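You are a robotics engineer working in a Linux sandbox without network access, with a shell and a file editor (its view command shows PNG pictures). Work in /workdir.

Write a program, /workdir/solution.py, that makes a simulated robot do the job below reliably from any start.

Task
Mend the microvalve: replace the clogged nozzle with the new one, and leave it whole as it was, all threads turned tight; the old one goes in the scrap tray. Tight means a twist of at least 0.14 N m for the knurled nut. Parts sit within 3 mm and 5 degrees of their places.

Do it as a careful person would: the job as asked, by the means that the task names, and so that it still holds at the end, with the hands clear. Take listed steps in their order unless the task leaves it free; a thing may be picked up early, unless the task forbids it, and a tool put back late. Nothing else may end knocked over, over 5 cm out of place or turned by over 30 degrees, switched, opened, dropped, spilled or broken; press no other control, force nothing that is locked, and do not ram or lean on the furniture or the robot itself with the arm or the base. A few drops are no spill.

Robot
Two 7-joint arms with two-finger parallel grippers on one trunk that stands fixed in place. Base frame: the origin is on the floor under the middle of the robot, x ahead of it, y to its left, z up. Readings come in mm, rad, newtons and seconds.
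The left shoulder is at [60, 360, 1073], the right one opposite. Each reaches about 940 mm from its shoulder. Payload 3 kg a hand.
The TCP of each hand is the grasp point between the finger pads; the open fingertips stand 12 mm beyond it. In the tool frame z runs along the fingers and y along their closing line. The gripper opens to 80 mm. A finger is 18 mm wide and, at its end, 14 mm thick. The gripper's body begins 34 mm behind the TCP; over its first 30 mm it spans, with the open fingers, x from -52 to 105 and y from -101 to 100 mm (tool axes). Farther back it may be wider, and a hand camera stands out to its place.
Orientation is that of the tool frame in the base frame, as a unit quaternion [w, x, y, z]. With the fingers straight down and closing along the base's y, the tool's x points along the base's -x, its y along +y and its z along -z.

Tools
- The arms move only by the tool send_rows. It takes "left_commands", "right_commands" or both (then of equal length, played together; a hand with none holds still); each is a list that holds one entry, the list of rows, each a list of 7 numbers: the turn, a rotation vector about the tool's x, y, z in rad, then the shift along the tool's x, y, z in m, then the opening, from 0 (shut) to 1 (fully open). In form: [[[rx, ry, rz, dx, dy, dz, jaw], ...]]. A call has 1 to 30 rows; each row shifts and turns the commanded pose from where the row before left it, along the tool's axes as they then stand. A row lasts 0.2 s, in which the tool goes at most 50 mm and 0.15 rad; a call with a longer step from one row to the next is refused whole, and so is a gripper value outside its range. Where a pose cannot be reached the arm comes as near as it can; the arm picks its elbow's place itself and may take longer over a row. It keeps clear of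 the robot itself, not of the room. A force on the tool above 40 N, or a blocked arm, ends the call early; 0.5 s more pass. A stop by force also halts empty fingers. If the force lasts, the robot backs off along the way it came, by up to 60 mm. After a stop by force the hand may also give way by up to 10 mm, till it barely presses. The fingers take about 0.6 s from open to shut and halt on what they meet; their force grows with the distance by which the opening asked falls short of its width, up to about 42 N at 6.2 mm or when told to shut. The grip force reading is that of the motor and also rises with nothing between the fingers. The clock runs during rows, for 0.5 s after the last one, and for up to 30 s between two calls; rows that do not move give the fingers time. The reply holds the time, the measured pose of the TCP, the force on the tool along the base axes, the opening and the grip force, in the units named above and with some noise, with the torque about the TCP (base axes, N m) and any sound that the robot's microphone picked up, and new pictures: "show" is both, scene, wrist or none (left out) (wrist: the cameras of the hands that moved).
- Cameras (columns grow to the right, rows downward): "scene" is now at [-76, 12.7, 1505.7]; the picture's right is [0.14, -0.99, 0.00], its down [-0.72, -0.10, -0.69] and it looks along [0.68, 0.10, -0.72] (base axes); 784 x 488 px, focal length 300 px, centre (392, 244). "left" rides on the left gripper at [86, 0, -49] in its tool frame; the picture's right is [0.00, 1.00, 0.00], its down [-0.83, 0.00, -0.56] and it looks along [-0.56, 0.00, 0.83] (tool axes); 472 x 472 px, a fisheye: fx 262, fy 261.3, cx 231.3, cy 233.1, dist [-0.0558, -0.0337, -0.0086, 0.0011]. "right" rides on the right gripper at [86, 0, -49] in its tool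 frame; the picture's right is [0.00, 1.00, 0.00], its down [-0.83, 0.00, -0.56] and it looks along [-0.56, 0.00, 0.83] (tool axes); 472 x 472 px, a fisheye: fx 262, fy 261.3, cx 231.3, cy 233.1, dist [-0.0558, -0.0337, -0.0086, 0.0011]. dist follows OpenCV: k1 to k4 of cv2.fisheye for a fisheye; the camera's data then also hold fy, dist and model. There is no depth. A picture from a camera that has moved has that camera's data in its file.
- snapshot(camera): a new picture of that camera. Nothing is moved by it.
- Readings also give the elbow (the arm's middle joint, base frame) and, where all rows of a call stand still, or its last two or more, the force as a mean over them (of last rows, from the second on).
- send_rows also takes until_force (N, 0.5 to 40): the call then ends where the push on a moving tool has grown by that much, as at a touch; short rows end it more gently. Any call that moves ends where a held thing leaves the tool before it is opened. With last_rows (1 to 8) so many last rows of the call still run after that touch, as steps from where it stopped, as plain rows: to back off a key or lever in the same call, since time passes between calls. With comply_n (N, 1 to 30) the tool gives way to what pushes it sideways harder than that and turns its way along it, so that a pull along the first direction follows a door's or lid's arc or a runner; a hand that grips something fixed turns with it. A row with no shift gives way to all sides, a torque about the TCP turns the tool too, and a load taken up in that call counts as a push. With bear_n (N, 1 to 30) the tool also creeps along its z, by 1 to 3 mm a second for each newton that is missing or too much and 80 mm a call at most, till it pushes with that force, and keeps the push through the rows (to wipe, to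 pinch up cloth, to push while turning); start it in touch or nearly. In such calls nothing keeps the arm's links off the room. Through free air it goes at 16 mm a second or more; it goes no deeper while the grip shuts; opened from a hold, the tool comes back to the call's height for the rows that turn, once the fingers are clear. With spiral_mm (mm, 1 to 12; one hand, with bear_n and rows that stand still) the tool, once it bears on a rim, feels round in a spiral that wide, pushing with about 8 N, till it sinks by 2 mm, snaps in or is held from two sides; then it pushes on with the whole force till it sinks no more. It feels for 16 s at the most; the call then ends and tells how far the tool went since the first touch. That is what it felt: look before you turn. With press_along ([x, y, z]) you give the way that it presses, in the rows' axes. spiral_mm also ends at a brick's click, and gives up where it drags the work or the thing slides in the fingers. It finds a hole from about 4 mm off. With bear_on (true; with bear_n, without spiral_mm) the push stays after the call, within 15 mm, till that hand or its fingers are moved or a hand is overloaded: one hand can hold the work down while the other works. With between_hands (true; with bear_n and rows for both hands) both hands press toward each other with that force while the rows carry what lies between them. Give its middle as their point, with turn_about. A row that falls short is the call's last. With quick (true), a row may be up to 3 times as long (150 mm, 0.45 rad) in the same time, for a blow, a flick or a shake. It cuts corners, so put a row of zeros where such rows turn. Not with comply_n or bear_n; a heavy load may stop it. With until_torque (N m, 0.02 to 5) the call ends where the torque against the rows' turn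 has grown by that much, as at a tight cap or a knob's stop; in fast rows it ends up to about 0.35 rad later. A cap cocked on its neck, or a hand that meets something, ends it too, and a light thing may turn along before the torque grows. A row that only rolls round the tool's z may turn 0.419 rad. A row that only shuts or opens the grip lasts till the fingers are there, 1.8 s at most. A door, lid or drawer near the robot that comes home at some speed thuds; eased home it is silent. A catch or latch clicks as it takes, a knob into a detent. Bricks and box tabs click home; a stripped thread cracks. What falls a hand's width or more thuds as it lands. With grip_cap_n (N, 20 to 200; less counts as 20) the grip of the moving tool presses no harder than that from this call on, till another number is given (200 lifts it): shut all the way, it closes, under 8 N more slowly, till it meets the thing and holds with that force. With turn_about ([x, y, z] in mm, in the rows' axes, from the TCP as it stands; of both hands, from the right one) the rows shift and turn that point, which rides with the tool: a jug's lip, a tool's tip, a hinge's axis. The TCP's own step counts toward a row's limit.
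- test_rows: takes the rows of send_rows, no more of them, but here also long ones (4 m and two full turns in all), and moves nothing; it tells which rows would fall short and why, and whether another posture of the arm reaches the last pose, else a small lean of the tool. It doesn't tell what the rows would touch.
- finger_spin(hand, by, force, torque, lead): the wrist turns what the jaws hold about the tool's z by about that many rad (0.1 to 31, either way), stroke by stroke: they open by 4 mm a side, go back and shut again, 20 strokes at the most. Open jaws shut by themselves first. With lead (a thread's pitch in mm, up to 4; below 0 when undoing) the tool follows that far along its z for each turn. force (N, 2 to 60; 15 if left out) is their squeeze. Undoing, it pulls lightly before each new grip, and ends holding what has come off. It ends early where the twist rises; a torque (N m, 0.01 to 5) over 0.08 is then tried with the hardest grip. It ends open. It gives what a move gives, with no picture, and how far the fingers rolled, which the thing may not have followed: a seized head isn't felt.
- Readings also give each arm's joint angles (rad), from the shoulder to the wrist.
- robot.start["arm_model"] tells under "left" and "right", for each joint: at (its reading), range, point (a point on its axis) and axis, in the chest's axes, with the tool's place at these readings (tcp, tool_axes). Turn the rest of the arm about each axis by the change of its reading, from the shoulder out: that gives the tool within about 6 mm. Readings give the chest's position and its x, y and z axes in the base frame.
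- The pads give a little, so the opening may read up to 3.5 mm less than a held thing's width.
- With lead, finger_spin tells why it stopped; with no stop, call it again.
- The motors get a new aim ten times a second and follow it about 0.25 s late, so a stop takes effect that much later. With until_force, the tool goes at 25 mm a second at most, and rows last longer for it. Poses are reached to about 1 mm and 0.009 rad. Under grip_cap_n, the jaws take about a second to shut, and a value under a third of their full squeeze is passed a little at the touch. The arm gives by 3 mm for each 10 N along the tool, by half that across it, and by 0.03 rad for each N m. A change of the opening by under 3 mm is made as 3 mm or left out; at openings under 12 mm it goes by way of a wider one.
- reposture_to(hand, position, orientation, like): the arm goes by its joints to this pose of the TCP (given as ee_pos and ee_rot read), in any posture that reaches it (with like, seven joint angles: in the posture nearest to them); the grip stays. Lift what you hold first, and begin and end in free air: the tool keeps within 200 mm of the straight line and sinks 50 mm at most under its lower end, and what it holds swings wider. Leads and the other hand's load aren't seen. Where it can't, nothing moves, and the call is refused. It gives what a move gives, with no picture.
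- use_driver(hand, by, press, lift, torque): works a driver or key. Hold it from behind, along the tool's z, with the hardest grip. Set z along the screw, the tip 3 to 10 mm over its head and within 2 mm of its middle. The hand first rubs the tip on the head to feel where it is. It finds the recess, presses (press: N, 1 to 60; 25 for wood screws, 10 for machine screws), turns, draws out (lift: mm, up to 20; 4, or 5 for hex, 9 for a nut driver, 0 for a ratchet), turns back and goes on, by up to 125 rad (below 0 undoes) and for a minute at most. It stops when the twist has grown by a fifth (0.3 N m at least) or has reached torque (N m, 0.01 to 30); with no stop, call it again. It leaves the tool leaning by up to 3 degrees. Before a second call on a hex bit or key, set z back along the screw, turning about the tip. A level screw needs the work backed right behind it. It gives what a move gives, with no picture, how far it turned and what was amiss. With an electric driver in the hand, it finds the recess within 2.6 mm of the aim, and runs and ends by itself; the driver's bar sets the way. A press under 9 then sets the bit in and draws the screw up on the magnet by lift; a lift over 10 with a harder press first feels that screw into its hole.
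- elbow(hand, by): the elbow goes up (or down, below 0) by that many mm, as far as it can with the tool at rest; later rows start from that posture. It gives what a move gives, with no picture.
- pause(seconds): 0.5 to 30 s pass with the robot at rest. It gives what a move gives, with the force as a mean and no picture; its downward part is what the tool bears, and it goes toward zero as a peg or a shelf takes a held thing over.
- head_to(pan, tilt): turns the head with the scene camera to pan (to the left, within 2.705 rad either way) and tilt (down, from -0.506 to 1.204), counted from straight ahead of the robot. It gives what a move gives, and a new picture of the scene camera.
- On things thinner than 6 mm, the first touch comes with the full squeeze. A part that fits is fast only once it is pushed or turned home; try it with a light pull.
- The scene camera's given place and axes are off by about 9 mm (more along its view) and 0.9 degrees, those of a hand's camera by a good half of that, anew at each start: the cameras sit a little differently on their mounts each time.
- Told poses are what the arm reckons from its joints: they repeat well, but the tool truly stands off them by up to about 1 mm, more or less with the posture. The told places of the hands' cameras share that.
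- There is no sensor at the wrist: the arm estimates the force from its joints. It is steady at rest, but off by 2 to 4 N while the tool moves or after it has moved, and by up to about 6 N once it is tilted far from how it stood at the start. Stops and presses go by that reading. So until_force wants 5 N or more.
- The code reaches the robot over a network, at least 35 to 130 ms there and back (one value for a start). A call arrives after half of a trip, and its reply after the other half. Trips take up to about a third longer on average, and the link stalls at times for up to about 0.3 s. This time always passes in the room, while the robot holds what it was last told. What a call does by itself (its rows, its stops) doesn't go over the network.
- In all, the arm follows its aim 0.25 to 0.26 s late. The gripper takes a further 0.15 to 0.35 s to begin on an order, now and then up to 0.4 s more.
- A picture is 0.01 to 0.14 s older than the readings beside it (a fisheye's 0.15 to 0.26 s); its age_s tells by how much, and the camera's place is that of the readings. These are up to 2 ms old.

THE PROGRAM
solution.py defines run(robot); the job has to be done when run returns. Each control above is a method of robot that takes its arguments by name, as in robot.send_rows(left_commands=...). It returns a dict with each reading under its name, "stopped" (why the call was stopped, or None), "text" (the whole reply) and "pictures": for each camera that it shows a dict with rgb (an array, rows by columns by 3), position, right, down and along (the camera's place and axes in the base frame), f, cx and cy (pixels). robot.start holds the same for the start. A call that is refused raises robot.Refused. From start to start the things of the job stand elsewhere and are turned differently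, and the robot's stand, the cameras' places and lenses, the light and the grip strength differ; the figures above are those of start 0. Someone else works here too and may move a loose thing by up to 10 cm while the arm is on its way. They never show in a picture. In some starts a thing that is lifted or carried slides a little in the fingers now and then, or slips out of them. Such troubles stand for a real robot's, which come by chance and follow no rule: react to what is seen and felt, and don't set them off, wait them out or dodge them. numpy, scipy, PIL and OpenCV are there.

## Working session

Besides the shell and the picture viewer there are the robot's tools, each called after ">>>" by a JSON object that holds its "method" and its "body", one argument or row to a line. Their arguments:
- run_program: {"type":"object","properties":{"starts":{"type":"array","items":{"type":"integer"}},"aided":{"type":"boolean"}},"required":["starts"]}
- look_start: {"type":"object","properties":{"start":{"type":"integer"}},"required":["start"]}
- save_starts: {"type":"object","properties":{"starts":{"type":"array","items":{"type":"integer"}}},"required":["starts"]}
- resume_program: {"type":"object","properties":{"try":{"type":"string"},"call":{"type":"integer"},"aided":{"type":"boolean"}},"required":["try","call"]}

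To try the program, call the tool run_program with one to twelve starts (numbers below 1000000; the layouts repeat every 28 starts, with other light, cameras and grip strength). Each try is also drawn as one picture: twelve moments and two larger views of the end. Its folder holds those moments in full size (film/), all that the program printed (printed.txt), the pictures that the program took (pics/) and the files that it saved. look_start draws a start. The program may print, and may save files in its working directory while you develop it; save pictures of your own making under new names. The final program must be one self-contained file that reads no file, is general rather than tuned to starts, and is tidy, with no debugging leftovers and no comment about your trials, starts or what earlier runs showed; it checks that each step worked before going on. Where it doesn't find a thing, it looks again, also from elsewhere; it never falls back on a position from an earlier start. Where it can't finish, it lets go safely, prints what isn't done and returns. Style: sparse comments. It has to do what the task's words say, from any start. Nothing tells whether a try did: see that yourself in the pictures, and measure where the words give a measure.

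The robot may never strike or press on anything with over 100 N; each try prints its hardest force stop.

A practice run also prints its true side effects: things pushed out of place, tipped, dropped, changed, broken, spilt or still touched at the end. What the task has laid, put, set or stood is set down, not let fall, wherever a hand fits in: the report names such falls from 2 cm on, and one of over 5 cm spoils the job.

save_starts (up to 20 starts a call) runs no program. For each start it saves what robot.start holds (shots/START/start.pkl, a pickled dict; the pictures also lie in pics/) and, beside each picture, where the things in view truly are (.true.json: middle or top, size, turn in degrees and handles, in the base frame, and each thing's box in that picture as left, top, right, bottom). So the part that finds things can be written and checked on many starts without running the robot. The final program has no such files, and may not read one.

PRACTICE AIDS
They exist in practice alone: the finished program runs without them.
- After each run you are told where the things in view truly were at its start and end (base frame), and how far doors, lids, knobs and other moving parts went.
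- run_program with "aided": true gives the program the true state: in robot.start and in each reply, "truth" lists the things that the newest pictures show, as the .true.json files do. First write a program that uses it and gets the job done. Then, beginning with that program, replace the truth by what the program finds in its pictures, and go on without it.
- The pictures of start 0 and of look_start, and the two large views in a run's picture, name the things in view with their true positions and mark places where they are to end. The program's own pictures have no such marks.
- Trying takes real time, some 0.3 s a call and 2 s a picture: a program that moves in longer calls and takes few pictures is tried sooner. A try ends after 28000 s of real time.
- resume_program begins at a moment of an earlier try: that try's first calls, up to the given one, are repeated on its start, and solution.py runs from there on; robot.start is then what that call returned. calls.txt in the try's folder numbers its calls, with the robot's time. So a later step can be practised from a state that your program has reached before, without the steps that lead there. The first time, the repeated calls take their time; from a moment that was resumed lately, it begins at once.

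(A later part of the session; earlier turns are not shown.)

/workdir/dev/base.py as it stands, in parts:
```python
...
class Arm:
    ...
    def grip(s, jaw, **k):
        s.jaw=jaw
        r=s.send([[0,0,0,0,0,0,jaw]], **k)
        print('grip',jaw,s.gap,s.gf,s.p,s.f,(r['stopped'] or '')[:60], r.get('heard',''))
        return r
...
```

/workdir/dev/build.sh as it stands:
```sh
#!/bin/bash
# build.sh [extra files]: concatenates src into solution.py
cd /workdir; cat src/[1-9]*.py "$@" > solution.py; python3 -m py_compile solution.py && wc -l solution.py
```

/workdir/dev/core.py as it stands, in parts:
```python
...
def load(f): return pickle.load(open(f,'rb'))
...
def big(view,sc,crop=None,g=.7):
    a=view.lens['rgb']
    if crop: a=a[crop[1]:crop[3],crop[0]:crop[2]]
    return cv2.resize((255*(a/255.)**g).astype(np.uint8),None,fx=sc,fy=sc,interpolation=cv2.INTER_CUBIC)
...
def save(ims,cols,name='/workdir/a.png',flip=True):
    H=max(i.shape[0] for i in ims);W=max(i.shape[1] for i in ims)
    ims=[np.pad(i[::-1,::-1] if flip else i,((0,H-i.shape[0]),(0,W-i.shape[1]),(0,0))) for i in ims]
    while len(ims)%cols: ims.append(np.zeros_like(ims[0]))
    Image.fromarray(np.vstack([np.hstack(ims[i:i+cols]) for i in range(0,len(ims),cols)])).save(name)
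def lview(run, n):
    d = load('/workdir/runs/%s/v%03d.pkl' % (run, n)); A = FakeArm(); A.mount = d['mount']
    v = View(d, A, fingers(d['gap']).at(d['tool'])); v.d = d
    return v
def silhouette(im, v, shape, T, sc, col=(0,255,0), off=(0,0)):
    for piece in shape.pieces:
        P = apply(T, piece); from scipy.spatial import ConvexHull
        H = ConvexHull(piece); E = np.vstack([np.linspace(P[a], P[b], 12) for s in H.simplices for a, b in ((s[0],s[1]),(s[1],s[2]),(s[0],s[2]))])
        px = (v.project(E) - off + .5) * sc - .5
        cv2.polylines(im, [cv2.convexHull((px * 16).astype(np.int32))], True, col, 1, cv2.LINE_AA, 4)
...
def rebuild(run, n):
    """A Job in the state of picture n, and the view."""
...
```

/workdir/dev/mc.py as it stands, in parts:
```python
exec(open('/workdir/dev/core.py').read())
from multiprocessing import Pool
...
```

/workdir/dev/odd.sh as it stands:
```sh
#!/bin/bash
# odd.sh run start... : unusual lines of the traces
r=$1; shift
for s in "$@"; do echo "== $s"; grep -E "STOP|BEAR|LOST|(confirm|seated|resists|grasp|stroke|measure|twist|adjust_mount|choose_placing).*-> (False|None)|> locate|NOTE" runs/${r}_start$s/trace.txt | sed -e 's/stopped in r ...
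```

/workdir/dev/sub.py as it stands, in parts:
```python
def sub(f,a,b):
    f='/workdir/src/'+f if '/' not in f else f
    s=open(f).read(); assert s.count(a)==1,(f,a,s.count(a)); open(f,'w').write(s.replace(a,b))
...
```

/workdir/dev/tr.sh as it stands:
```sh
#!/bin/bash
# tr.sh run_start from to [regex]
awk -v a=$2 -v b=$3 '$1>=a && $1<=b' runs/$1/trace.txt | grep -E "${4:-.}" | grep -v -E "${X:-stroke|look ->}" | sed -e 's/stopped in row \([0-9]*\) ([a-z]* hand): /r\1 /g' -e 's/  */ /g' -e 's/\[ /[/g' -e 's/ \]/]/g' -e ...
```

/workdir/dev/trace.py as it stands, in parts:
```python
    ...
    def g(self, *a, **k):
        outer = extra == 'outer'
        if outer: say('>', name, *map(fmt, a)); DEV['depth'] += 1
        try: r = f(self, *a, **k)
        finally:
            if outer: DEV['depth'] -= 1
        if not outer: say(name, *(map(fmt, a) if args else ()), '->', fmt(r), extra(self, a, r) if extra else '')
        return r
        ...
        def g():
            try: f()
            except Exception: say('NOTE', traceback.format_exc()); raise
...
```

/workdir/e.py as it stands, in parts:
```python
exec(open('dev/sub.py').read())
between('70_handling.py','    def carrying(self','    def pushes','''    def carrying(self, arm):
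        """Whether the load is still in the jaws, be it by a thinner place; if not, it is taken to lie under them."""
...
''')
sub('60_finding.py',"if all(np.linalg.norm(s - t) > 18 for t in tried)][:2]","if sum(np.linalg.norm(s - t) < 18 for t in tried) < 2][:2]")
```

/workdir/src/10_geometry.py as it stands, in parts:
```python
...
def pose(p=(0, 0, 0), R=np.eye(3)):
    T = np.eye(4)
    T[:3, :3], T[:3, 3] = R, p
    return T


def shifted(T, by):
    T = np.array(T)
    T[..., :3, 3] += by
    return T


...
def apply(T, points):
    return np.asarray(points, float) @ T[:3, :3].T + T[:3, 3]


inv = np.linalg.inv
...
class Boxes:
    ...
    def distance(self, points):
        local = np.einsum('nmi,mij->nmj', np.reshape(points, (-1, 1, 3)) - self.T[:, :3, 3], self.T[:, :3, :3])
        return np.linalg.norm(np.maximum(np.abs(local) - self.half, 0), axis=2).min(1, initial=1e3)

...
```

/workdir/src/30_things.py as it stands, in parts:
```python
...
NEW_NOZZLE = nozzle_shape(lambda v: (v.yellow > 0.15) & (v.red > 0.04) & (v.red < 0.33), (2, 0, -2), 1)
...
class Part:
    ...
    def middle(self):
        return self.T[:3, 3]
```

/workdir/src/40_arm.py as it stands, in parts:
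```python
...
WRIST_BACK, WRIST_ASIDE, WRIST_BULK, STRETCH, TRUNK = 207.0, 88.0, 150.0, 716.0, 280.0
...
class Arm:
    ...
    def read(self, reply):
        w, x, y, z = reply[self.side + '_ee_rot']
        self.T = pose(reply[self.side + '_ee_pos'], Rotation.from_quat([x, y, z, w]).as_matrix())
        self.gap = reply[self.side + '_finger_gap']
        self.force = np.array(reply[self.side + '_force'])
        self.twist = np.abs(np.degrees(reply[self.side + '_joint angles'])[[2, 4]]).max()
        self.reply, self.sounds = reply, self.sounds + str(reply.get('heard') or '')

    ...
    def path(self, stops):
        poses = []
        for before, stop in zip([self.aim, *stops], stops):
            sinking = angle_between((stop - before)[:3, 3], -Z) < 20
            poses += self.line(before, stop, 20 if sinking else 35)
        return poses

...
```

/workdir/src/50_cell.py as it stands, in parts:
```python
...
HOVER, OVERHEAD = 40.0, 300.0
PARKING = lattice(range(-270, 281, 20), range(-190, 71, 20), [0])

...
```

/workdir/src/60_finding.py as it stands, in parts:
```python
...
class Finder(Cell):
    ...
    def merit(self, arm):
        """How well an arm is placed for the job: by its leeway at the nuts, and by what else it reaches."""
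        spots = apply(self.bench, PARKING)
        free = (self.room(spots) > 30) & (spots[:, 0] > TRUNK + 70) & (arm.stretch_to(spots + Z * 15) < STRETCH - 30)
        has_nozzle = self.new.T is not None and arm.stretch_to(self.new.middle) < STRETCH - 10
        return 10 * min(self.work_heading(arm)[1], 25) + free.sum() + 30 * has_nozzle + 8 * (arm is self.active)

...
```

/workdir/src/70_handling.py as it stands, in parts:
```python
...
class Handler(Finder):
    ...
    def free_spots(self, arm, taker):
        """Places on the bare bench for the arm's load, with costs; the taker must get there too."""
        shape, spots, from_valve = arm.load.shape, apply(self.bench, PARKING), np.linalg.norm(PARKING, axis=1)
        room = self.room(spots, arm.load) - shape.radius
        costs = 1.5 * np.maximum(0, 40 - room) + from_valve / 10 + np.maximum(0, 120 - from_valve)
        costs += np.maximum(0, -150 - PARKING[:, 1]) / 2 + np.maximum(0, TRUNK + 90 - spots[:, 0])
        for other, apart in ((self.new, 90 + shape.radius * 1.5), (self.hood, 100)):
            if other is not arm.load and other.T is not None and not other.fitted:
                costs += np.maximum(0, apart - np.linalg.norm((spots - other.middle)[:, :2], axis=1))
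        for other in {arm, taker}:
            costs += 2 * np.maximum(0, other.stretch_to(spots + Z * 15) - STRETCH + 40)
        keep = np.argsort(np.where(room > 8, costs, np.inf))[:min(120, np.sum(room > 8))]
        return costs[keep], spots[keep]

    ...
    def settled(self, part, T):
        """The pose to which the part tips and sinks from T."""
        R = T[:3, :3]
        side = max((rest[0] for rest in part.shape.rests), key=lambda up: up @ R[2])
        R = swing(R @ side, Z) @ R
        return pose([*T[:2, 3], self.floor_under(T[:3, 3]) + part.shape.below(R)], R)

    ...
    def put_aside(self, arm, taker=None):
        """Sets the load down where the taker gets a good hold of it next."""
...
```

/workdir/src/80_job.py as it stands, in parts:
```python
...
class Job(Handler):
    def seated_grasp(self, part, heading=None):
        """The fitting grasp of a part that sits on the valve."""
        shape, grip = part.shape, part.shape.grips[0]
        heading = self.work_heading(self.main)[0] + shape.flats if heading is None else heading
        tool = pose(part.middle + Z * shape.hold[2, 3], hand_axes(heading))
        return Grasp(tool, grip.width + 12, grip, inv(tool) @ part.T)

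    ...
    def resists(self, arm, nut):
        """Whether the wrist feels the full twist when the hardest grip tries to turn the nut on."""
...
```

```bash
cd /workdir; cp -r src /tmp/src_before; cat > /tmp/p2.py <<'E'
exec(open('/workdir/dev/core.py').read())
Arm.reaches=lambda s,st: True
import os
runs={}
for d in sorted(glob.glob('/workdir/runs/04[4678]_start*')+glob.glob('/workdir/runs/050_start*')):
    runs[int(d.split('start')[1])%28]=os.path.basename(d)
for L in sorted(runs):
    if len(sys.argv)>1 and str(L) not in sys.argv[1:]: continue
    r=runs[L]
    for n in range(5,20):
        d=load('/workdir/runs/%s/v%03d.pkl'%(r,n))
        if d['parts'][0] is not None and np.linalg.norm((d['bench']@pose((0,0,82))-d['parts'][0])[:3,3])>20 or d['load']==0: break
    J,A,v=rebuild(r,n); out=[]
    J.hood.T=J.bench@J.hood.seat
    for p in (J.hood,*J.nuts,J.plate):
        A.load=p; A.grip=p.shape.grips[0]; g=J.seated_grasp(p); A.hold=g.hold; A.gap=A.grip.width-.6; A.opening=0; p.fitted=False
        A.T=A.aim=shifted(g.tool,Z*(p.shape.entry+10))
        got=[]
        J.set_down=lambda arm,tool: got.append(tool)
        J.put_aside(A)
        p.T=J.settled(p,got[0]@A.hold); A.load=None
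        q=apply(inv(J.bench),p.middle)
        out.append('(%4.0f,%4.0f x%3.0f lf%3.0f)'%(q[0],q[1],p.middle[0],J.leaflet.distance(p.middle)[0]))
    print('%2d'%L,A.side[0],*out,flush=True)
E
python3 /tmp/p2.py > /tmp/old.txt; cat /tmp/old.txt
```

```text
 0 l ( -10,-150 x511 lf302) (-110,-170 x426 lf323) (-190,-170 x370 lf325) ( 230,-190 x653 lf336)
 1 r ( 270,-150 x746 lf270) ( 210, -50 x774 lf156) ( 150, -30 x745 lf132) (-150,-190 x420 lf291)
 2 r ( 250, -90 x738 lf188) ( -50,-110 x511 lf216) ( 130, -30 x695 lf131) ( -90,-190 x427 lf297)
 3 l ( -50,-190 x491 lf338) (-150,-170 x434 lf334) ( -10,-110 x575 lf252) (-230,-190 x363 lf367)
 4 r (  50,-170 x540 lf299) ( 270,-150 x710 lf284) ( -50,-170 x469 lf296) (-170,-190 x369 lf314)
 5 r (  10,-130 x343 lf320) ( 250, -50 x423 lf173) ( 130, -30 x443 lf189) ( 270,-110 x363 lf225)
 6 r ( -10,-150 x547 lf283) (-110,-170 x462 lf296) (-190,-170 x405 lf291) ( 250,-190 x703 lf339)
 7 r ( -10,-150 x546 lf291) (  90,-110 x645 lf225) (-110,-170 x461 lf337) ( 230,-190 x688 lf290)
 8 l (  10,-150 x373 lf304) ( 110, -90 x433 lf232) ( 130, -30 x493 lf171) ( -90,-170 x353 lf334)
 9 r ( -10,-150 x547 lf312) ( 250,-130 x745 lf354) ( 270, -70 x802 lf300) (-130,-190 x434 lf322)
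10 l ( -10,-150 x546 lf313) (-110,-170 x461 lf344) (-190,-170 x405 lf355) (-270,-170 x348 lf365)
11 r ( 270, -90 x788 lf228) ( -50,-110 x547 lf262) ( -10,-150 x547 lf300) ( -90,-190 x462 lf343)
12 l ( -50,-190 x454 lf365) ( 170, -50 x709 lf183) (-150,-170 x397 lf364) ( 230,-190 x652 lf309)
13 r ( 250,-130 x745 lf262) ( -50,-110 x546 lf239) ( -30,-170 x518 lf299) (-130,-190 x433 lf318)
14 l ( -30,-150 x568 lf272) (-130,-170 x483 lf304) (-210,-170 x426 lf314) (-270,-190 x370 lf342)
15 r ( 270,-170 x733 lf259) (-110,-170 x462 lf320) ( -50,-110 x547 lf251) ( 270, -70 x803 lf160)
16 r ( 250, -90 x702 lf237) ( -50,-110 x477 lf259) ( -10,-150 x476 lf297) ( -90,-190 x392 lf341)
17 l ( -30,-130 x343 lf303) ( 270, -10 x463 lf124) ( 270,  50 x523 lf 65) ( 270,-170 x303 lf280)
18 l ( -10,-150 x546 lf324) (-110,-170 x461 lf327) (  90,-170 x603 lf359) (-210,-190 x376 lf330)
19 r ( -10,-150 x547 lf304) ( 250,-110 x759 lf244) (-110,-170 x462 lf331) (-190,-190 x392 lf357)
20 r ( 270, -50 x473 lf124) ( -10,-150 x373 lf254) (  50,-150 x373 lf247) (-190,-170 x353 lf295)
21 l (  10,-170 x652 lf355) ( -90,-170 x582 lf371) (-170,-170 x525 lf385) (-270,-190 x440 lf422)
22 r ( -10,-150 x374 lf300) (  90,-150 x373 lf297) ( 270, -10 x513 lf154) (-110,-170 x354 lf321)
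23 r ( 210, -90 x710 lf260) ( -50,-110 x511 lf331) ( 130, -30 x695 lf216) ( 190,-190 x625 lf361)
24 l ( -10,-150 x373 lf327) ( 250, -50 x472 lf233) ( 270,-130 x392 lf315) (-110,-170 x353 lf345)
25 r ( 270,-150 x674 lf324) ( -50,-150 x448 lf271) ( 270, -30 x759 lf205) (-130,-190 x363 lf297)
26 r ( 150, -90 x737 lf171) ( 250,-110 x794 lf194) (-130,-170 x483 lf341) ( 130,-190 x652 lf272)
27 r ( -10,-150 x547 lf320) ( 230,-150 x717 lf336) (-110,-170 x462 lf332) (-190,-190 x391 lf346)
```

```bash
cd /workdir; python3 - <<'E'
exec(open('dev/sub.py').read())
sub('50_cell.py', "range(-190, 71, 20)", "range(-190, 151, 20)")
sub('70_handling.py', "        costs += np.maximum(0, -150 - PARKING[:, 1]) / 2 + np.maximum(0, TRUNK + 90 - spots[:, 0])\n",
 "        costs += np.maximum(0, -150 - PARKING[:, 1]) / 2 + 1.5 * np.maximum(0, TRUNK + 90 - spots[:, 0])\n        costs += (PARKING[:, 1] > 70) * (40 + np.maximum(0, 140 - self.leaflet.distance(spots)))\n")
sub('60_finding.py', "        spots = apply(self.bench, PARKING)\n", "        spots = apply(self.bench, PARKING[PARKING[:, 1] <= 70])\n")
E
python3 /tmp/p2.py > /tmp/new.txt; diff /tmp/old.txt /tmp/new.txt
```

```text
6c6
<  5 r (  10,-130 x343 lf320) ( 250, -50 x423 lf173) ( 130, -30 x443 lf189) ( 270,-110 x363 lf225)
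---
>  5 r ( 270, -50 x423 lf169) (  50,-110 x363 lf288) ( -50,-110 x363 lf317) (-270, 150 x623 lf140)
18c18
< 17 l ( -30,-130 x343 lf303) ( 270, -10 x463 lf124) ( 270,  50 x523 lf 65) ( 270,-170 x303 lf280)
---
> 17 l (-270, 150 x623 lf106) ( 270, -10 x463 lf124) ( -50,-110 x363 lf286) ( -50, 110 x583 lf 71)
21c21
< 20 r ( 270, -50 x473 lf124) ( -10,-150 x373 lf254) (  50,-150 x373 lf247) (-190,-170 x353 lf295)
---
> 20 r ( 270, -50 x473 lf124) ( -10,-150 x373 lf254) (  50,-150 x373 lf247) ( 270,-130 x393 lf202)
```

```bash
cd /workdir; cp /tmp/src_before/* src/; python3 dev/mkresume.py 050_start537 26 'job.plate.fitted=False; [s() for _, s in list(job.steps())[7:]]; job.clear_hands()'; grep -n "55[0-9]\.[0-9] s" runs/050_start537/calls.txt
```

```text
1862 solution.py
248:248 551.7 s send_rows
249:249 554.1 s send_rows
250:250 555.3 s send_rows
251:251 556.9 s send_rows
252:252 556.9 s snapshot
253:253 557.0 s test_rowscp: -r not specified; omitting directory '/tmp/src_before/src'
```

```bash
cd /workdir; ls -la /tmp/src_before /tmp/src_before/src; cp /tmp/src_before/src/*.py src/; ls src; wc -l src/*.py | tail -1; grep -c "part.lost = bool(stops)" src/70_handling.py; grep -n "home = " src/80_job.py; grep -n "PARKING = " src/50_cell.py; cp -r src /workdir/src_v2; python3 dev/mkresume.py 050_start537 26 'job.plate.fitted=False; [s() for _, s in list(job.steps())[7:]]; job.clear_hands()'
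```

```text
/tmp/src_before:
total 112
drwxr-xr-x 3 agent agent  4096 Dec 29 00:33 .
drwxrwxrwt 6 root  root   4096 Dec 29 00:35 ..
-rw-r--r-- 1 agent agent  5524 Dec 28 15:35 10_geometry.py
-rw-r--r-- 1 agent agent  8060 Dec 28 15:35 20_vision.py
-rw-r--r-- 1 agent agent  7705 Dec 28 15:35 30_things.py
-rw-r--r-- 1 agent agent  6743 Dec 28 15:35 40_arm.py
-rw-r--r-- 1 agent agent  5510 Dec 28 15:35 50_cell.py
-rw-r--r-- 1 agent agent 22483 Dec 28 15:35 60_finding.py
-rw-r--r-- 1 agent agent 16942 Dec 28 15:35 70_handling.py
-rw-r--r-- 1 agent agent 13221 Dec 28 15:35 80_job.py
drwxr-xr-x 2 agent agent  4096 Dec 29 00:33 src

/tmp/src_before/src:
total 112
drwxr-xr-x 2 agent agent  4096 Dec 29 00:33 .
drwxr-xr-x 3 agent agent  4096 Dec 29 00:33 ..
-rw-r--r-- 1 agent agent  5563 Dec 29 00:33 10_geometry.py
-rw-r--r-- 1 agent agent  8113 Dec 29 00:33 20_vision.py
-rw-r--r-- 1 agent agent  7932 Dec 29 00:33 30_things.py
-rw-r--r-- 1 agent agent  7715 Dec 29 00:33 40_arm.py
-rw-r--r-- 1 agent agent  6145 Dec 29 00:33 50_cell.py
-rw-r--r-- 1 agent agent 24511 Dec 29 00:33 60_finding.py
-rw-r--r-- 1 agent agent 20542 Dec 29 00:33 70_handling.py
-rw-r--r-- 1 agent agent 13884 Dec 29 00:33 80_job.py
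10_geometry.py
20_vision.py
30_things.py
40_arm.py
50_cell.py
60_finding.py
70_handling.py
80_job.py
 1897 total
1
174:        home = {NUT: THREAD_LENGTH + 2.5, NEW_NOZZLE: 2.5}.get(shape, 5.0)
6:PARKING = lattice(range(-270, 281, 20), range(-190, 71, 20), [0])
2015 solution.py
```

>>> {"method": "resume_program", "body": {
  "try": "050_start537",
  "call": 252,
  "aided": true
}}

```text
start 537: the program ran to its end; ended at 1131 s after 246 calls; force stops 0; side effects: none; picture: runs/052_start537/film.png
truly, at the start (base frame, mm): nozzle middle [574.0, -402.0, 734.0], turned -37.0 degrees; nozzle hood middle [473.0, -310.0, 802.0], turned -90.0 degrees; scrap top [355.0, -475.0, 724.0], turned 20.0 degrees; scrap tray middle [355.0, -475.0, 731.0], turned 20.0 degrees
truly, at the end (base frame, mm): nozzle middle [473.0, -310.0, 800.0], turned 30.0 degrees; nozzle hood middle [473.0, -310.0, 802.0], turned -90.0 degrees; clogged nozzle middle [356.0, -477.0, 738.0], turned -120.0 degrees; scrap top [355.0, -475.0, 724.0], turned 20.0 degrees; scrap tray middle [355.0, -475.0, 731.0], turned 20.0 degrees
```

```bash
cd /workdir; W=170 N=70 X="stroke|look ->|unreach|feel|resists" dev/tr.sh 052_start537 550 1140 | cut -c1-150; W=150 N=8 dev/odd.sh 050 532 533 534 535 536 538 539 540 541 542 543 | grep -v untwist
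```

```text
 558 > put_on heater plate
 558 choose_grasp -> (1.8,R,<[-50.8 -149.3 14.] h-165 p0> open38 grip24 hold[0. 0. 9.5]) 
 558 > withdraw R
 572 > locate heater plate
 578 measure heater plate (v1,v2) [-46.9 -149.4 3.6] -> (1.0,<[-51.4 -150.6 4.5] y15 t0@15>) m0.96 err[-0.6 0.3 0.4] dyaw-0 tt0
 578 choose_grasp -> (4.0,R,<[-51.4 -150.6 14.] h15 p0> open38 grip24 hold[0. 0. 9.5]) 
 578 > withdraw R
 589 untwist <[129.9 -133.5 403.2] h90 p-0> -> None NOTE twist 1
 597 confirm heater plate v3 -> True <[-51.1 -150.8 4.5] y15 t0@15> err[-0.8 -0. 0.4] dyaw-0 tt0
 603 grasp grip24 -> True <[-50.7 -150.4 14.1] h15 p-0> j142 gap23.4 
 608 check_hold R -> None v4 hold [0.2 -0. 8.7] tilt 0.4 err[-0.4 -0.5 1.2] dyaw-0 tt0
 608 > insert R
 612 TEXT r10 Fl changed by as much as was asked; the commanded pose now lies on the row's line, as far along as the tool got
 615 confirm heater plate v5 -> True <[0.2 -0.4 80.5] y0 t0@0> err[-0.3 -1.2 0.4] dyaw0 tt0
 615 seated heater plate -> True 
 615 > put_on nut
 615 choose_grasp -> (0.2,R,<[271.2 -109.6 15.5] h90 p-0> open34 grip20 hold[0. 0. 8.5]) 
 615 > withdraw R
 622 untwist <[129.9 -133.5 403.2] h90 p-0> -> None NOTE twist 1
 628 confirm nut v6 -> True <[271.2 -109.6 7.] y-165 t0@79> err[0.6 -0.3 -0.1] dyaw16 tt0
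 637 grasp grip20 -> True <[270.5 -109.8 15.9] h90 p-0> j23 gap20.2 
 643 check_hold R -> None v7 hold [-0.1 0. 9.1] tilt 0.0 err[0.2 0.5 -0.6] dyaw15 tt0
 643 > insert R
 646 > screw_on nut
 774 grasp grip20 -> True <[30.2 0.3 100.3] h-127 p-0> j8 gap19.8 
 775 TEXT r2 the torque grew by the amount asked; the commanded pose is now the measured one
 787 touch_top R [30.1 0.1 99.] 90.1 -> 818.7 
 787 > put_on nut
 787 choose_grasp -> (0.0,R,<[250.3 -50.8 15.5] h90 p-0> open34 grip20 hold[0. 0. 8.5]) 
 793 confirm nut v8 -> True <[251.3 -49.8 7.] y-165 t0@-128> err[0.4 -0.4 -0.1] dyaw-23 tt0
 799 grasp grip20 -> True <[251.6 -49.5 15.3] h89 p-0> j12 gap19.8 
 805 check_hold R -> None v9 hold [0.4 -0. 8.1] tilt 0.0 err[-0.3 -0.3 0.5] dyaw-24 tt0
 805 > insert R
 808 > screw_on nut
 940 grasp grip20 -> True <[-30. 0.4 99.9] h-128 p0> j25 gap20.5 
 953 touch_top R [-29.8 0.1 99.] 90.1 -> 818.9 
 953 > snap_on_hood
 953 > put_on hood
 953 choose_grasp -> (146.5,R,<[57.5 -80.1 38.3] h179 p25> open62 grip48 hold[-24.2 -0. 35.]) 
 957 confirm hood v10 -> True <[21.1 -79.4 16.8] y-1 t90@89> err[-0.3 -0.2 -0.3] dyaw-0 tt90
 966 grasp grip48 -> True <[57.8 -80.4 38.] h179 p25> j65 gap47.2 
 967 > put_aside R
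 967 choose_grasp -> (59.5,R,<[265.4 -32.6 28.1] h105 p-50> open48 grip34 hold[24.4 0. 3.1]) 
 967 choose_grasp -> (68.3,R,<[10. -130. 78.1] h90 p10> open48 grip34 hold[5.8 0. 32.8]) 
 967 choose_grasp -> (59.3,R,<[276. -39.6 78.3] h-120 p20> open48 grip34 hold[0.2 0. 35.5]) 
 967 choose_grasp -> (58.3,R,<[281.6 -46.9 78.3] h-165 p20> open48 grip34 hold[0.2 0. 35.5]) 
 967 choose_grasp -> (62.8,R,<[-10. -118. 65.8] h90 p-50> open48 grip34 hold[-8.3 0. 22.6]) 
 967 choose_grasp -> (70.8,R,<[10. -150. 78.1] h135 p10> open48 grip34 hold[5.8 -0. 32.8]) 
 967 choose_grasp -> (68.3,R,<[10. -130. 78.1] h90 p10> open48 grip34 hold[5.8 0. 32.8]) 
 967 choose_grasp -> (58.3,R,<[281.6 -46.9 78.3] h-165 p20> open48 grip34 hold[0.2 0. 35.5]) 
 967 choose_grasp -> (62.8,R,<[-10. -118. 65.8] h90 p-50> open48 grip34 hold[-8.3 0. 22.6]) 
 967 choose_grasp -> (58.6,R,<[270. -96. 78.2] h90 p15> open48 grip34 hold[2.8 -0. 33.8]) 
 967 > set_down R <[249.6 -55.5 81.7] y15 t115@15>
 984 > locate hood
 984 > withdraw R
 992 untwist <[129.9 -133.5 403.2] h90 p-0> -> None NOTE twist 1
 1002 measure hood (v11,v12) [281.9 -17. 19.2] -> (0.9,<[270. -49.3 44.8] y105 t90@105>) m0.87 err[-1. -1. -0.3] dyaw0 tt90
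 1007 darkest 1 -> 0.3 
 1012 darkest -1 -> 0.1 
 1012 choose_grasp -> (74.0,R,<[265.3 -31.9 28.1] h105 p-50> open48 grip34 hold[24.4 -0. 3.1]) 
 1017 confirm hood v15 -> True <[269.5 -48.7 44.8] y105 t90@105> err[-0.4 -0.5 -0.3] dyaw0 tt90
 1030 grasp grip34 -> True <[264.4 -32.7 27.6] h105 p-50> j23 gap33.8 
 1032 > put_aside R
 1032 choose_grasp -> (0.3,R,<[270. -50. 34.] h75 p-0> open48 grip34 hold[0. 0. 11.]) 
 1032 > set_down R <[275.1 -30.8 44.] h75 p30>
 1041 > locate hood
 1044 > withdraw R
 1054 untwist <[129.9 -133.5 403.2] h90 p-0> -> None NOTE twist 0
 1062 measure hood (v16,v17) [270.4 -51.9 19.2] -> (0.9,<[269.6 -56.8 23.] y-105 t0@-105>) m0.93 err[-0.6 -0.7 -1.1] dyaw0 tt0
 1077 touch_top R [269.6 -56.8 47.] 75.2 -> 767.8 
== 532
 358 > locate new nozzle
== 533
 367 > locate new nozzle
 402 > locate new nozzle
 498 BEAR <[ 29.6 -0.3 106.9] h-180 p0> j31 gap19.7 f[-0.2 -0.5 0.5] r3 it sank and bears a 'the right tool went since the first touch: [-0.9, 0.1, -5
== 534
 52 > locate new nozzle
 435 > locate new nozzle
 466 > locate new nozzle
 503 confirm heater plate v28 -> False <[ -90.6 -190.1 4.5] y-0 t0@45> err[ 27.2 -50.3 0.4] dyaw1 truetilt0
 503 > locate heater plate
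== 535
 374 > locate new nozzle
 410 > locate new nozzle
== 536
 368 > locate new nozzle
 402 > locate new nozzle
 652 BEAR <[-29. 0.5 106. ] h-180 p-0> j39 gap19.8 f[-1.6 -1. 3.9] r3 it sank and bears a 'the right tool went since the first touch: [0.0, 0.0, -0.1]
== 538
 387 > locate new nozzle
== 539
 370 > locate new nozzle
 404 > locate new nozzle
 442 confirm heater plate v21 -> False <[ 229.7 -190.3 4.5] y-30 t0@-58> err[-70. 24. 0.1] dyaw0 truetilt0
 442 > locate heater plate
== 540
 369 > locate new nozzle
== 541
 368 > locate new nozzle
 401 > locate new nozzle
== 542
 368 > locate new nozzle
== 543
 389 > locate new nozzle
 426 > locate new nozzle
 665 confirm nut v28 -> False <[ -10.2 -130. 7. ] y-135 t0@90> err[ 85.3 -37.4 -0.2] dyaw-28 truetilt0
 665 > locate nut
 704 BEAR <[-30.6 -0.7 106.3] h180 p0> j37 gap20.0 f[-0.4 0.4 2. ] r3 it sank and bears a 'the right tool went since the first touch: [-1.2, -0.6, -5.
```

```bash
cd /workdir; dev/build.sh dev/trace.py
```

```text
1996 solution.py
```

>>> {"method": "run_program", "body": {
  "starts": [544,545,546,547,548,549,550,551,552,553,554,555],
  "aided": true
}}

```text
start 544: the program ran to its end; ended at 838 s after 335 calls; force stops 0; side effects: none; picture: runs/053_start544/film.png
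truly, at the start (base frame, mm): nozzle middle [679.0, 234.0, 734.0], turned 129.0 degrees; nozzle hood middle [624.0, 186.0, 802.0], turned -45.0 degrees; scrap top [598.0, 16.0, 724.0], turned 177.0 degrees; scrap tray middle [598.0, 16.0, 731.0], turned 177.0 degrees
truly, at the end (base frame, mm): nozzle hood middle [624.0, 186.0, 802.0], turned -45.0 degrees; clogged nozzle middle [599.0, 15.0, 738.0], turned -60.0 degrees; scrap top [598.0, 16.0, 724.0], turned 177.0 degrees
real 1034 s, 29 pictures

start 545: the program ran to its end; ended at 868 s after 348 calls; force stops 0; side effects: none; picture: runs/053_start545/film.png
truly, at the start (base frame, mm): nozzle middle [731.0, -88.0, 734.0], turned 126.0 degrees; nozzle hood middle [660.0, 9.0, 802.0], turned -45.0 degrees; scrap top [609.0, -156.0, 724.0], turned -30.0 degrees; scrap tray middle [609.0, -156.0, 731.0], turned -30.0 degrees; leaflet middle [796.0, 195.0, 853.0], turned -45.0 degrees
truly, at the end (base frame, mm): nozzle hood middle [660.0, 9.0, 802.0], turned -45.0 degrees; clogged nozzle middle [610.0, -157.0, 738.0], turned -60.0 degrees; scrap top [609.0, -156.0, 724.0], turned -30.0 degrees
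truly, parts that move: door lever turns from 0 (shut) to 40 (open) degrees: -0 at the start, -0 to -0 on the way, -0 at the end
real 1120 s, 28 pictures

start 546: the program ran to its end; ended at 864 s after 369 calls; force stops 0; side effects: none; picture: runs/053_start546/film.png
truly, at the start (base frame, mm): nozzle middle [599.0, 233.0, 740.0], turned -77.0 degrees; nozzle hood middle [695.0, 115.0, 802.0], turned -45.0 degrees; scrap top [657.0, -78.0, 724.0], turned -53.0 degrees; leaflet middle [803.0, 335.0, 853.0], turned -53.0 degrees; scrap tray middle [657.0, -78.0, 731.0], turned -53.0 degrees
truly, at the end (base frame, mm): nozzle hood middle [695.0, 115.0, 802.0], turned -45.0 degrees; clogged nozzle middle [658.0, -78.0, 738.0], turned -60.0 degrees; scrap top [657.0, -78.0, 724.0], turned -53.0 degrees
real 1081 s, 33 pictures

start 547: the program ran to its end; ended at 842 s after 340 calls; force stops 0; side effects: none; picture: runs/053_start547/film.png
truly, at the start (base frame, mm): nozzle middle [550.0, -124.0, 734.0], turned 62.0 degrees; nozzle hood middle [660.0, 9.0, 802.0], turned -45.0 degrees; scrap top [692.0, -149.0, 724.0], turned -13.0 degrees; scrap tray middle [692.0, -149.0, 731.0], turned -13.0 degrees; leaflet middle [862.0, 130.0, 853.0], turned -55.0 degrees
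truly, at the end (base frame, mm): nozzle middle [660.0, 9.0, 800.0], turned 135.0 degrees; nozzle hood middle [660.0, 9.0, 802.0], turned -45.0 degrees; clogged nozzle middle [695.0, -150.0, 738.0], turned -60.0 degrees; scrap top [692.0, -149.0, 724.0], turned -13.0 degrees
truly, parts that move: door lever turns from 0 (shut) to 40 (open) degrees: -0 at the start, -0 to -0 on the way, -0 at the end
real 1080 s, 27 pictures

start 548: the program ran to its end; ended at 844 s after 344 calls; force stops 0; side effects: none; picture: runs/053_start548/film.png
truly, at the start (base frame, mm): nozzle middle [746.0, 12.0, 740.0], turned 171.0 degrees; nozzle hood middle [589.0, 80.0, 802.0], turned -45.0 degrees; scrap top [560.0, -80.0, 724.0], turned -29.0 degrees; leaflet middle [712.0, 311.0, 853.0], turned -48.0 degrees; scrap tray middle [560.0, -80.0, 731.0], turned -29.0 degrees
truly, at the end (base frame, mm): nozzle middle [589.0, 80.0, 800.0], turned -105.0 degrees; nozzle hood middle [589.0, 80.0, 802.0], turned -45.0 degrees; clogged nozzle middle [561.0, -81.0, 738.0], turned -60.0 degrees; scrap top [560.0, -80.0, 724.0], turned -29.0 degrees
real 1089 s, 29 pictures

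start 549: the program ran to its end; ended at 844 s after 355 calls; force stops 0; side effects: none; picture: runs/053_start549/film.png
truly, at the start (base frame, mm): nozzle middle [397.0, 42.0, 734.0], turned 84.0 degrees; nozzle hood middle [473.0, 90.0, 802.0], turned -90.0 degrees; scrap top [385.0, -96.0, 724.0], turned -68.0 degrees; leaflet middle [725.0, -14.0, 853.0], turned -102.0 degrees; scrap tray middle [385.0, -96.0, 731.0], turned -68.0 degrees
truly, at the end (base frame, mm): nozzle hood middle [473.0, 90.0, 802.0], turned -90.0 degrees; clogged nozzle middle [387.0, -98.0, 738.0], turned -106.0 degrees; scrap top [385.0, -96.0, 724.0], turned -68.0 degrees
real 1096 s, 31 pictures

start 550: the program ran to its end; ended at 813 s after 335 calls; force stops 0; side effects: none; picture: runs/053_start550/film.png
truly, at the start (base frame, mm): nozzle middle [745.0, 165.0, 734.0], turned -9.0 degrees; nozzle hood middle [660.0, 80.0, 802.0], turned -45.0 degrees; scrap top [703.0, -68.0, 724.0], turned -158.0 degrees; scrap tray middle [703.0, -68.0, 731.0], turned -158.0 degrees
truly, at the end (base frame, mm): nozzle hood middle [660.0, 80.0, 802.0], turned -45.0 degrees; clogged nozzle middle [705.0, -69.0, 738.0], turned -60.0 degrees; scrap top [703.0, -68.0, 724.0], turned -158.0 degrees
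real 1034 s, 27 pictures

start 551: the program ran to its end; ended at 878 s after 360 calls; force stops 0; side effects: none; picture: runs/053_start551/film.png
truly, at the start (base frame, mm): nozzle middle [740.0, 71.0, 734.0], turned 55.0 degrees; nozzle hood middle [660.0, 9.0, 802.0], turned -45.0 degrees; scrap top [691.0, -154.0, 724.0], turned 110.0 degrees; scrap tray middle [691.0, -154.0, 731.0], turned 110.0 degrees
truly, at the end (base frame, mm): nozzle middle [660.0, 9.0, 800.0], turned 76.0 degrees; nozzle hood middle [660.0, 9.0, 802.0], turned -45.0 degrees; clogged nozzle middle [694.0, -156.0, 738.0], turned -60.0 degrees; scrap top [691.0, -154.0, 724.0], turned 110.0 degrees; door lever middle [609.0, 766.0, 1021.0], turned to -0.0 degrees (shut 0.0, open 40.0)
truly, parts that move: door lever turns from 0 (shut) to 40 (open) degrees: -0 at the start, -0 to -0 on the way, -0 at the end
real 1070 s, 30 pictures

start 552: the program ran to its end; ended at 899 s after 392 calls; force stops 0; side effects: none; picture: runs/053_start552/film.png
truly, at the start (base frame, mm): nozzle middle [466.0, 121.0, 728.0], turned -165.0 degrees; nozzle hood middle [523.0, 40.0, 802.0], turned -90.0 degrees; scrap top [389.0, -117.0, 724.0], turned -69.0 degrees; leaflet middle [723.0, 2.0, 853.0], turned -97.0 degrees
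truly, at the end (base frame, mm): nozzle middle [523.0, 41.0, 800.0], turned 30.0 degrees; nozzle hood middle [523.0, 40.0, 802.0], turned -90.0 degrees; clogged nozzle middle [388.0, -117.0, 738.0], turned -90.0 degrees; scrap top [389.0, -117.0, 724.0], turned -69.0 degrees
real 1109 s, 33 pictures

start 553: the program ran to its end; ended at 1095 s after 481 calls; force stops 0; side effects: none; picture: runs/053_start553/film.png
truly, at the start (base frame, mm): nozzle middle [679.0, 73.0, 730.0], turned -119.0 degrees; nozzle hood middle [766.0, 45.0, 802.0], turned -45.0 degrees; scrap top [830.0, -150.0, 724.0], turned -29.0 degrees; scrap tray middle [830.0, -150.0, 731.0], turned -29.0 degrees
truly, at the end (base frame, mm): heater plate middle [766.0, 45.0, 800.0], turned -46.0 degrees; nozzle hood middle [766.0, 45.0, 802.0], turned -45.0 degrees; knurled nut middle [745.0, 66.0, 812.0], turned -175.0 degrees; clogged nozzle middle [810.0, -140.0, 738.0], turned 166.0 degrees; scrap top [830.0, -150.0, 724.0], turned -29.0 degrees
real 1288 s, 47 pictures

start 554: the program ran to its end; ended at 921 s after 399 calls; force stops 0; side effects: none; picture: runs/053_start554/film.png
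truly, at the start (base frame, mm): nozzle middle [608.0, -39.0, 734.0], turned 6.0 degrees; nozzle hood middle [523.0, 40.0, 802.0], turned -90.0 degrees; scrap top [435.0, -155.0, 724.0], turned -124.0 degrees; scrap tray middle [435.0, -155.0, 731.0], turned -124.0 degrees; leaflet middle [769.0, -2.0, 853.0], turned -91.0 degrees
truly, at the end (base frame, mm): nozzle middle [523.0, 41.0, 800.0], turned -31.0 degrees; nozzle hood middle [523.0, 40.0, 802.0], turned -90.0 degrees; clogged nozzle middle [435.0, -156.0, 738.0], turned -105.0 degrees; scrap top [434.0, -156.0, 724.0], turned -124.0 degrees
real 1155 s, 40 pictures

start 555: the program ran to its end; ended at 1139 s after 472 calls; force stops 0; side effects: none; picture: runs/053_start555/film.png
truly, at the start (base frame, mm): nozzle middle [799.0, 54.0, 734.0], turned -45.0 degrees; nozzle hood middle [624.0, 45.0, 802.0], turned -45.0 degrees; scrap top [548.0, -108.0, 724.0], turned -47.0 degrees; scrap tray middle [548.0, -108.0, 731.0], turned -47.0 degrees; leaflet middle [882.0, 217.0, 853.0], turned -57.0 degrees
truly, at the end (base frame, mm): nozzle middle [624.0, 45.0, 800.0], turned 14.0 degrees; heater plate middle [624.0, 46.0, 800.0], turned -45.0 degrees; nozzle hood middle [624.0, 45.0, 802.0], turned -45.0 degrees; knurled nut middle [646.0, 23.0, 812.0], turned 44.0 degrees; clogged nozzle middle [549.0, -109.0, 738.0], turned -60.0 degrees; scrap top [548.0, -108.0, 724.0], turned -47.0 degrees; door lever middle [573.0, 801.0, 1021.0], turned to -0.0 degrees (shut 0.0, open 40.0)
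truly, parts that move: door lever turns from 0 (shut) to 40 (open) degrees: -0 at the start, -0 to -0 on the way, -0 at the end
real 1298 s, 49 pictures
```

```bash
cd /workdir; W=150 N=14 dev/odd.sh 053 546 553 554 555 | grep -v untwist; for s in 544 545 546 547 548 549 550 551 552 553 554 555; do echo $s $(grep -c "resists.*True" runs/053_start$s/trace.txt) $(grep -h "HEARD" runs/053_start$s/trace.txt | awk '{print $3}' | tr '\n' ' ') $(grep touch_top runs/053_start$s/trace.txt | tail -3 | awk '{print $NF}'); done
```

```text
== 546
 182 STOP <[-130.3 -168.5 124.7] h45 p-0> j13 gap0.0 f[-1.1 -0.3 0.7] r8 the held thing left thud
 183 > locate nut
 368 > locate new nozzle
 626 > locate nut
== 553
 423 > locate clogged nozzle
 480 confirm scrap tray v21 -> False <[184.9 -92.3 11. ] y16 t0@16> err[3. 0.7 0. ] dyaw1 truetilt0
 480 > locate scrap tray
 498 > locate clogged nozzle
 505 > locate new nozzle
 561 > locate new nozzle
 594 > locate new nozzle
== 554
 308 STOP <[153. -5.7 126.3] h-139 p0> j52 gap0.0 f[-2.6 -2.2 -0.2] r5 the held thing left thud
 308 > locate nut
 360 > locate nut
 432 > locate new nozzle
 463 > locate new nozzle
 501 BEAR <[-0.2 0.6 80.1] h150 p1> j17 gap16.3 f[ 0. -1.2 -0.9] r3 it sank and bears a 'the right tool went since the first touch: [-1.0, -1.7, -7.0]
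 552 BEAR <[ 31.1 0.8 106.7] h-180 p-0> j22 gap19.8 f[-3. -3.5 -0.9] r3 it sank and bears a 'the right tool went since the first touch: [0.1, -1.1, -5
== 555
 367 > locate new nozzle
 381 confirm new nozzle v15 -> False <[116.3 130.2 14.5] y-174 t0@-174> err[ 29. -75.1 -0.3] dyaw9 truetilt0
 381 > locate new nozzle
 448 confirm new nozzle v22 -> False <[ 42.6 162.3 14.5] y61 t0@61> err[-0.5 -0.3 -0.3] dyaw4 truetilt0
 448 > locate new nozzle
 494 confirm new nozzle v25 -> False <[ 42.7 161.5 14.5] y-63 t0@-63> err[-1.1 -1. -0.3] dyaw1 truetilt0
 494 > locate new nozzle
 550 > locate new nozzle
544 2 pop snap 819.3 819.7 826.6
545 2 pop snap 818.9 819.1 826.2
546 2 pop thud snap 818.3 818.5 825.3
547 2 pop snap 819.3 819.3 826.4
548 2 pop snap 818.4 818.5 825.7
549 2 pop snap 818.3 818.5 825.6
550 2 pop snap 819.2 819.2 826.4
551 2 pop snap 818.2 818.8 825.7
552 2 pop snap 818.9 819.2 826.1
553 2 pop snap 818.6 819.0 826.1
554 2 pop thud snap 818.5 818.9 826.0
555 2 pop snap 817.7 817.9 825.3
```

```bash
cd /workdir; W=190 N=50 X="stroke|unreach" dev/tr.sh 053_start555 380 600; python3 - <<'E'
exec(open('/workdir/dev/core.py').read())
ims=[]
for n in (22,25):
    J,A,v=rebuild('053_start555',n); im=big(v,1.5); silhouette(im,v,NEW_NOZZLE,J.new.T,1.5); ims.append(im)
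save(ims,2)
E
```

```text
 381 confirm new nozzle v15 -> False <[116.3 130.2 14.5] y-174 t0@-174> err[29. -75.1 -0.3] dyaw9 tt0
 381 > locate new nozzle
 388 look -> v16 <[74.3 88.9 92.3] h-135 p-0>
 388 > withdraw R
 399 > calibrate L
 411 look -> v17 <[171.3 -128. 120.2] h-135 p0>
 415 look -> v18 <[197.5 -76.9 95.9] h-45 p15>
 420 look -> v19 <[195.3 -98.5 96.7] h30 p15>
 423 look -> v20 <[191.6 -158.5 107.1] h75 p30>
 423 adjust_mount -> True mount [3.2 -1.4 -7.3] [-0.07, -0.22, -0.36] hood [709.5 -168.5 742.2] err[-0.5 -0.5 -1.8] dyaw-0 tt0
 427 look -> v21 <[48.5 175.2 70.1] h75 p0>
 427 measure new nozzle (v16,v21) [44.5 162.3 11.6] -> (0.7,<[42.6 162.3 14.5] y61 t0@61>) m0.74 err[-0.5 -0.3 -0.3] dyaw4 tt0
 427 choose_grasp -> (59.4,R,<[42.2 160.9 16.] h-104 p-40> open33 grip17 hold[0.2 -0. 2.1]) 
 427 > withdraw L
 436 untwist <[-479.8 79.7 403.8] h45 p-0> -> None NOTE twist 1
 448 confirm new nozzle v22 -> False <[42.6 162.3 14.5] y61 t0@61> err[-0.5 -0.3 -0.3] dyaw4 tt0
 448 > locate new nozzle
 448 > withdraw R
 467 look -> v23 <[51.3 171. 70.9] h45 p-0>
 472 look -> v24 <[47.2 148.7 70.2] h-60 p0>
 472 measure new nozzle (v23,v24) [40.7 159.9 11.6] -> (0.9,<[42.7 161.5 14.5] y-63 t0@-63>) m0.86 err[-1.1 -1. -0.3] dyaw1 tt0
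 472 choose_grasp -> (59.2,R,<[42.2 160. 16.] h-108 p-40> open33 grip17 hold[0.2 -0. 2.1]) 
 472 > withdraw L
 481 untwist <[-479.8 79.7 403.8] h45 p-0> -> None NOTE twist 0
 494 confirm new nozzle v25 -> False <[42.7 161.5 14.5] y-63 t0@-63> err[-1.1 -1. -0.3] dyaw1 tt0
 494 > locate new nozzle
 494 > withdraw R
 513 look -> v26 <[50.6 172.3 72.] h45 p-0>
 519 look -> v27 <[47.5 149.4 69.7] h-60 p-0>
 519 measure new nozzle (v26,v27) [40.9 160.2 11.6] -> (0.9,<[42.6 161.6 14.5] y-62 t0@-62>) m0.91 err[-1.1 -0.9 -0.3] dyaw1 tt0
 519 choose_grasp -> (59.2,R,<[42.2 160.1 16.] h-107 p-40> open33 grip17 hold[0.2 -0. 2.1]) 
 519 > withdraw L
 528 untwist <[-479.8 79.7 403.8] h45 p-0> -> None NOTE twist 1
 541 confirm new nozzle v28 -> True <[42.4 161.3 14.5] y-60 t0@-60> err[-1.4 -0.9 -0.3] dyaw3 tt0
 546 TEXT r9 the arm was blocked (forearm on something outside); the commanded pose is now the measured one
 546 feel <[42. 159.8 16.] h-105 p-40> 7 -> True <[41.2 149.8 39.1] h-105 p-40> j36 gap31.5 r9 the arm was blocked 
 548 feel <[42. 159.8 16.] h-105 p-40> 9 -> True <[42.2 157.1 22.2] h-105 p-40> j36 gap31.5 r8 the arm was blocked 
 550 > locate new nozzle
 550 > withdraw R
 561 untwist <[141.4 -543.6 403.8] h45 p-0> -> None NOTE twist 0
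 570 look -> v29 <[51.3 170.7 73.7] h45 p-0>
 575 look -> v30 <[47.1 148.9 71.] h-60 p-0>
 575 measure new nozzle (v29,v30) [40.7 160.1 11.6] -> (0.9,<[42.6 161.5 14.5] y-62 t0@-62>) m0.87 err[-1.2 -0.9 -0.3] dyaw1 tt0
 575 choose_grasp -> (60.2,R,<[41.8 160.2 16.] h-122 p-40> open34 grip17 hold[0.2 -0. 2.1]) 
 575 > withdraw L
 584 untwist <[-479.8 79.7 403.8] h45 p-0> -> None NOTE twist 1
 595 confirm new nozzle v31 -> True <[44.1 163. 14.5] y-60 t0@-60> err[1. -0.9 -0.3] dyaw3 tt0
```

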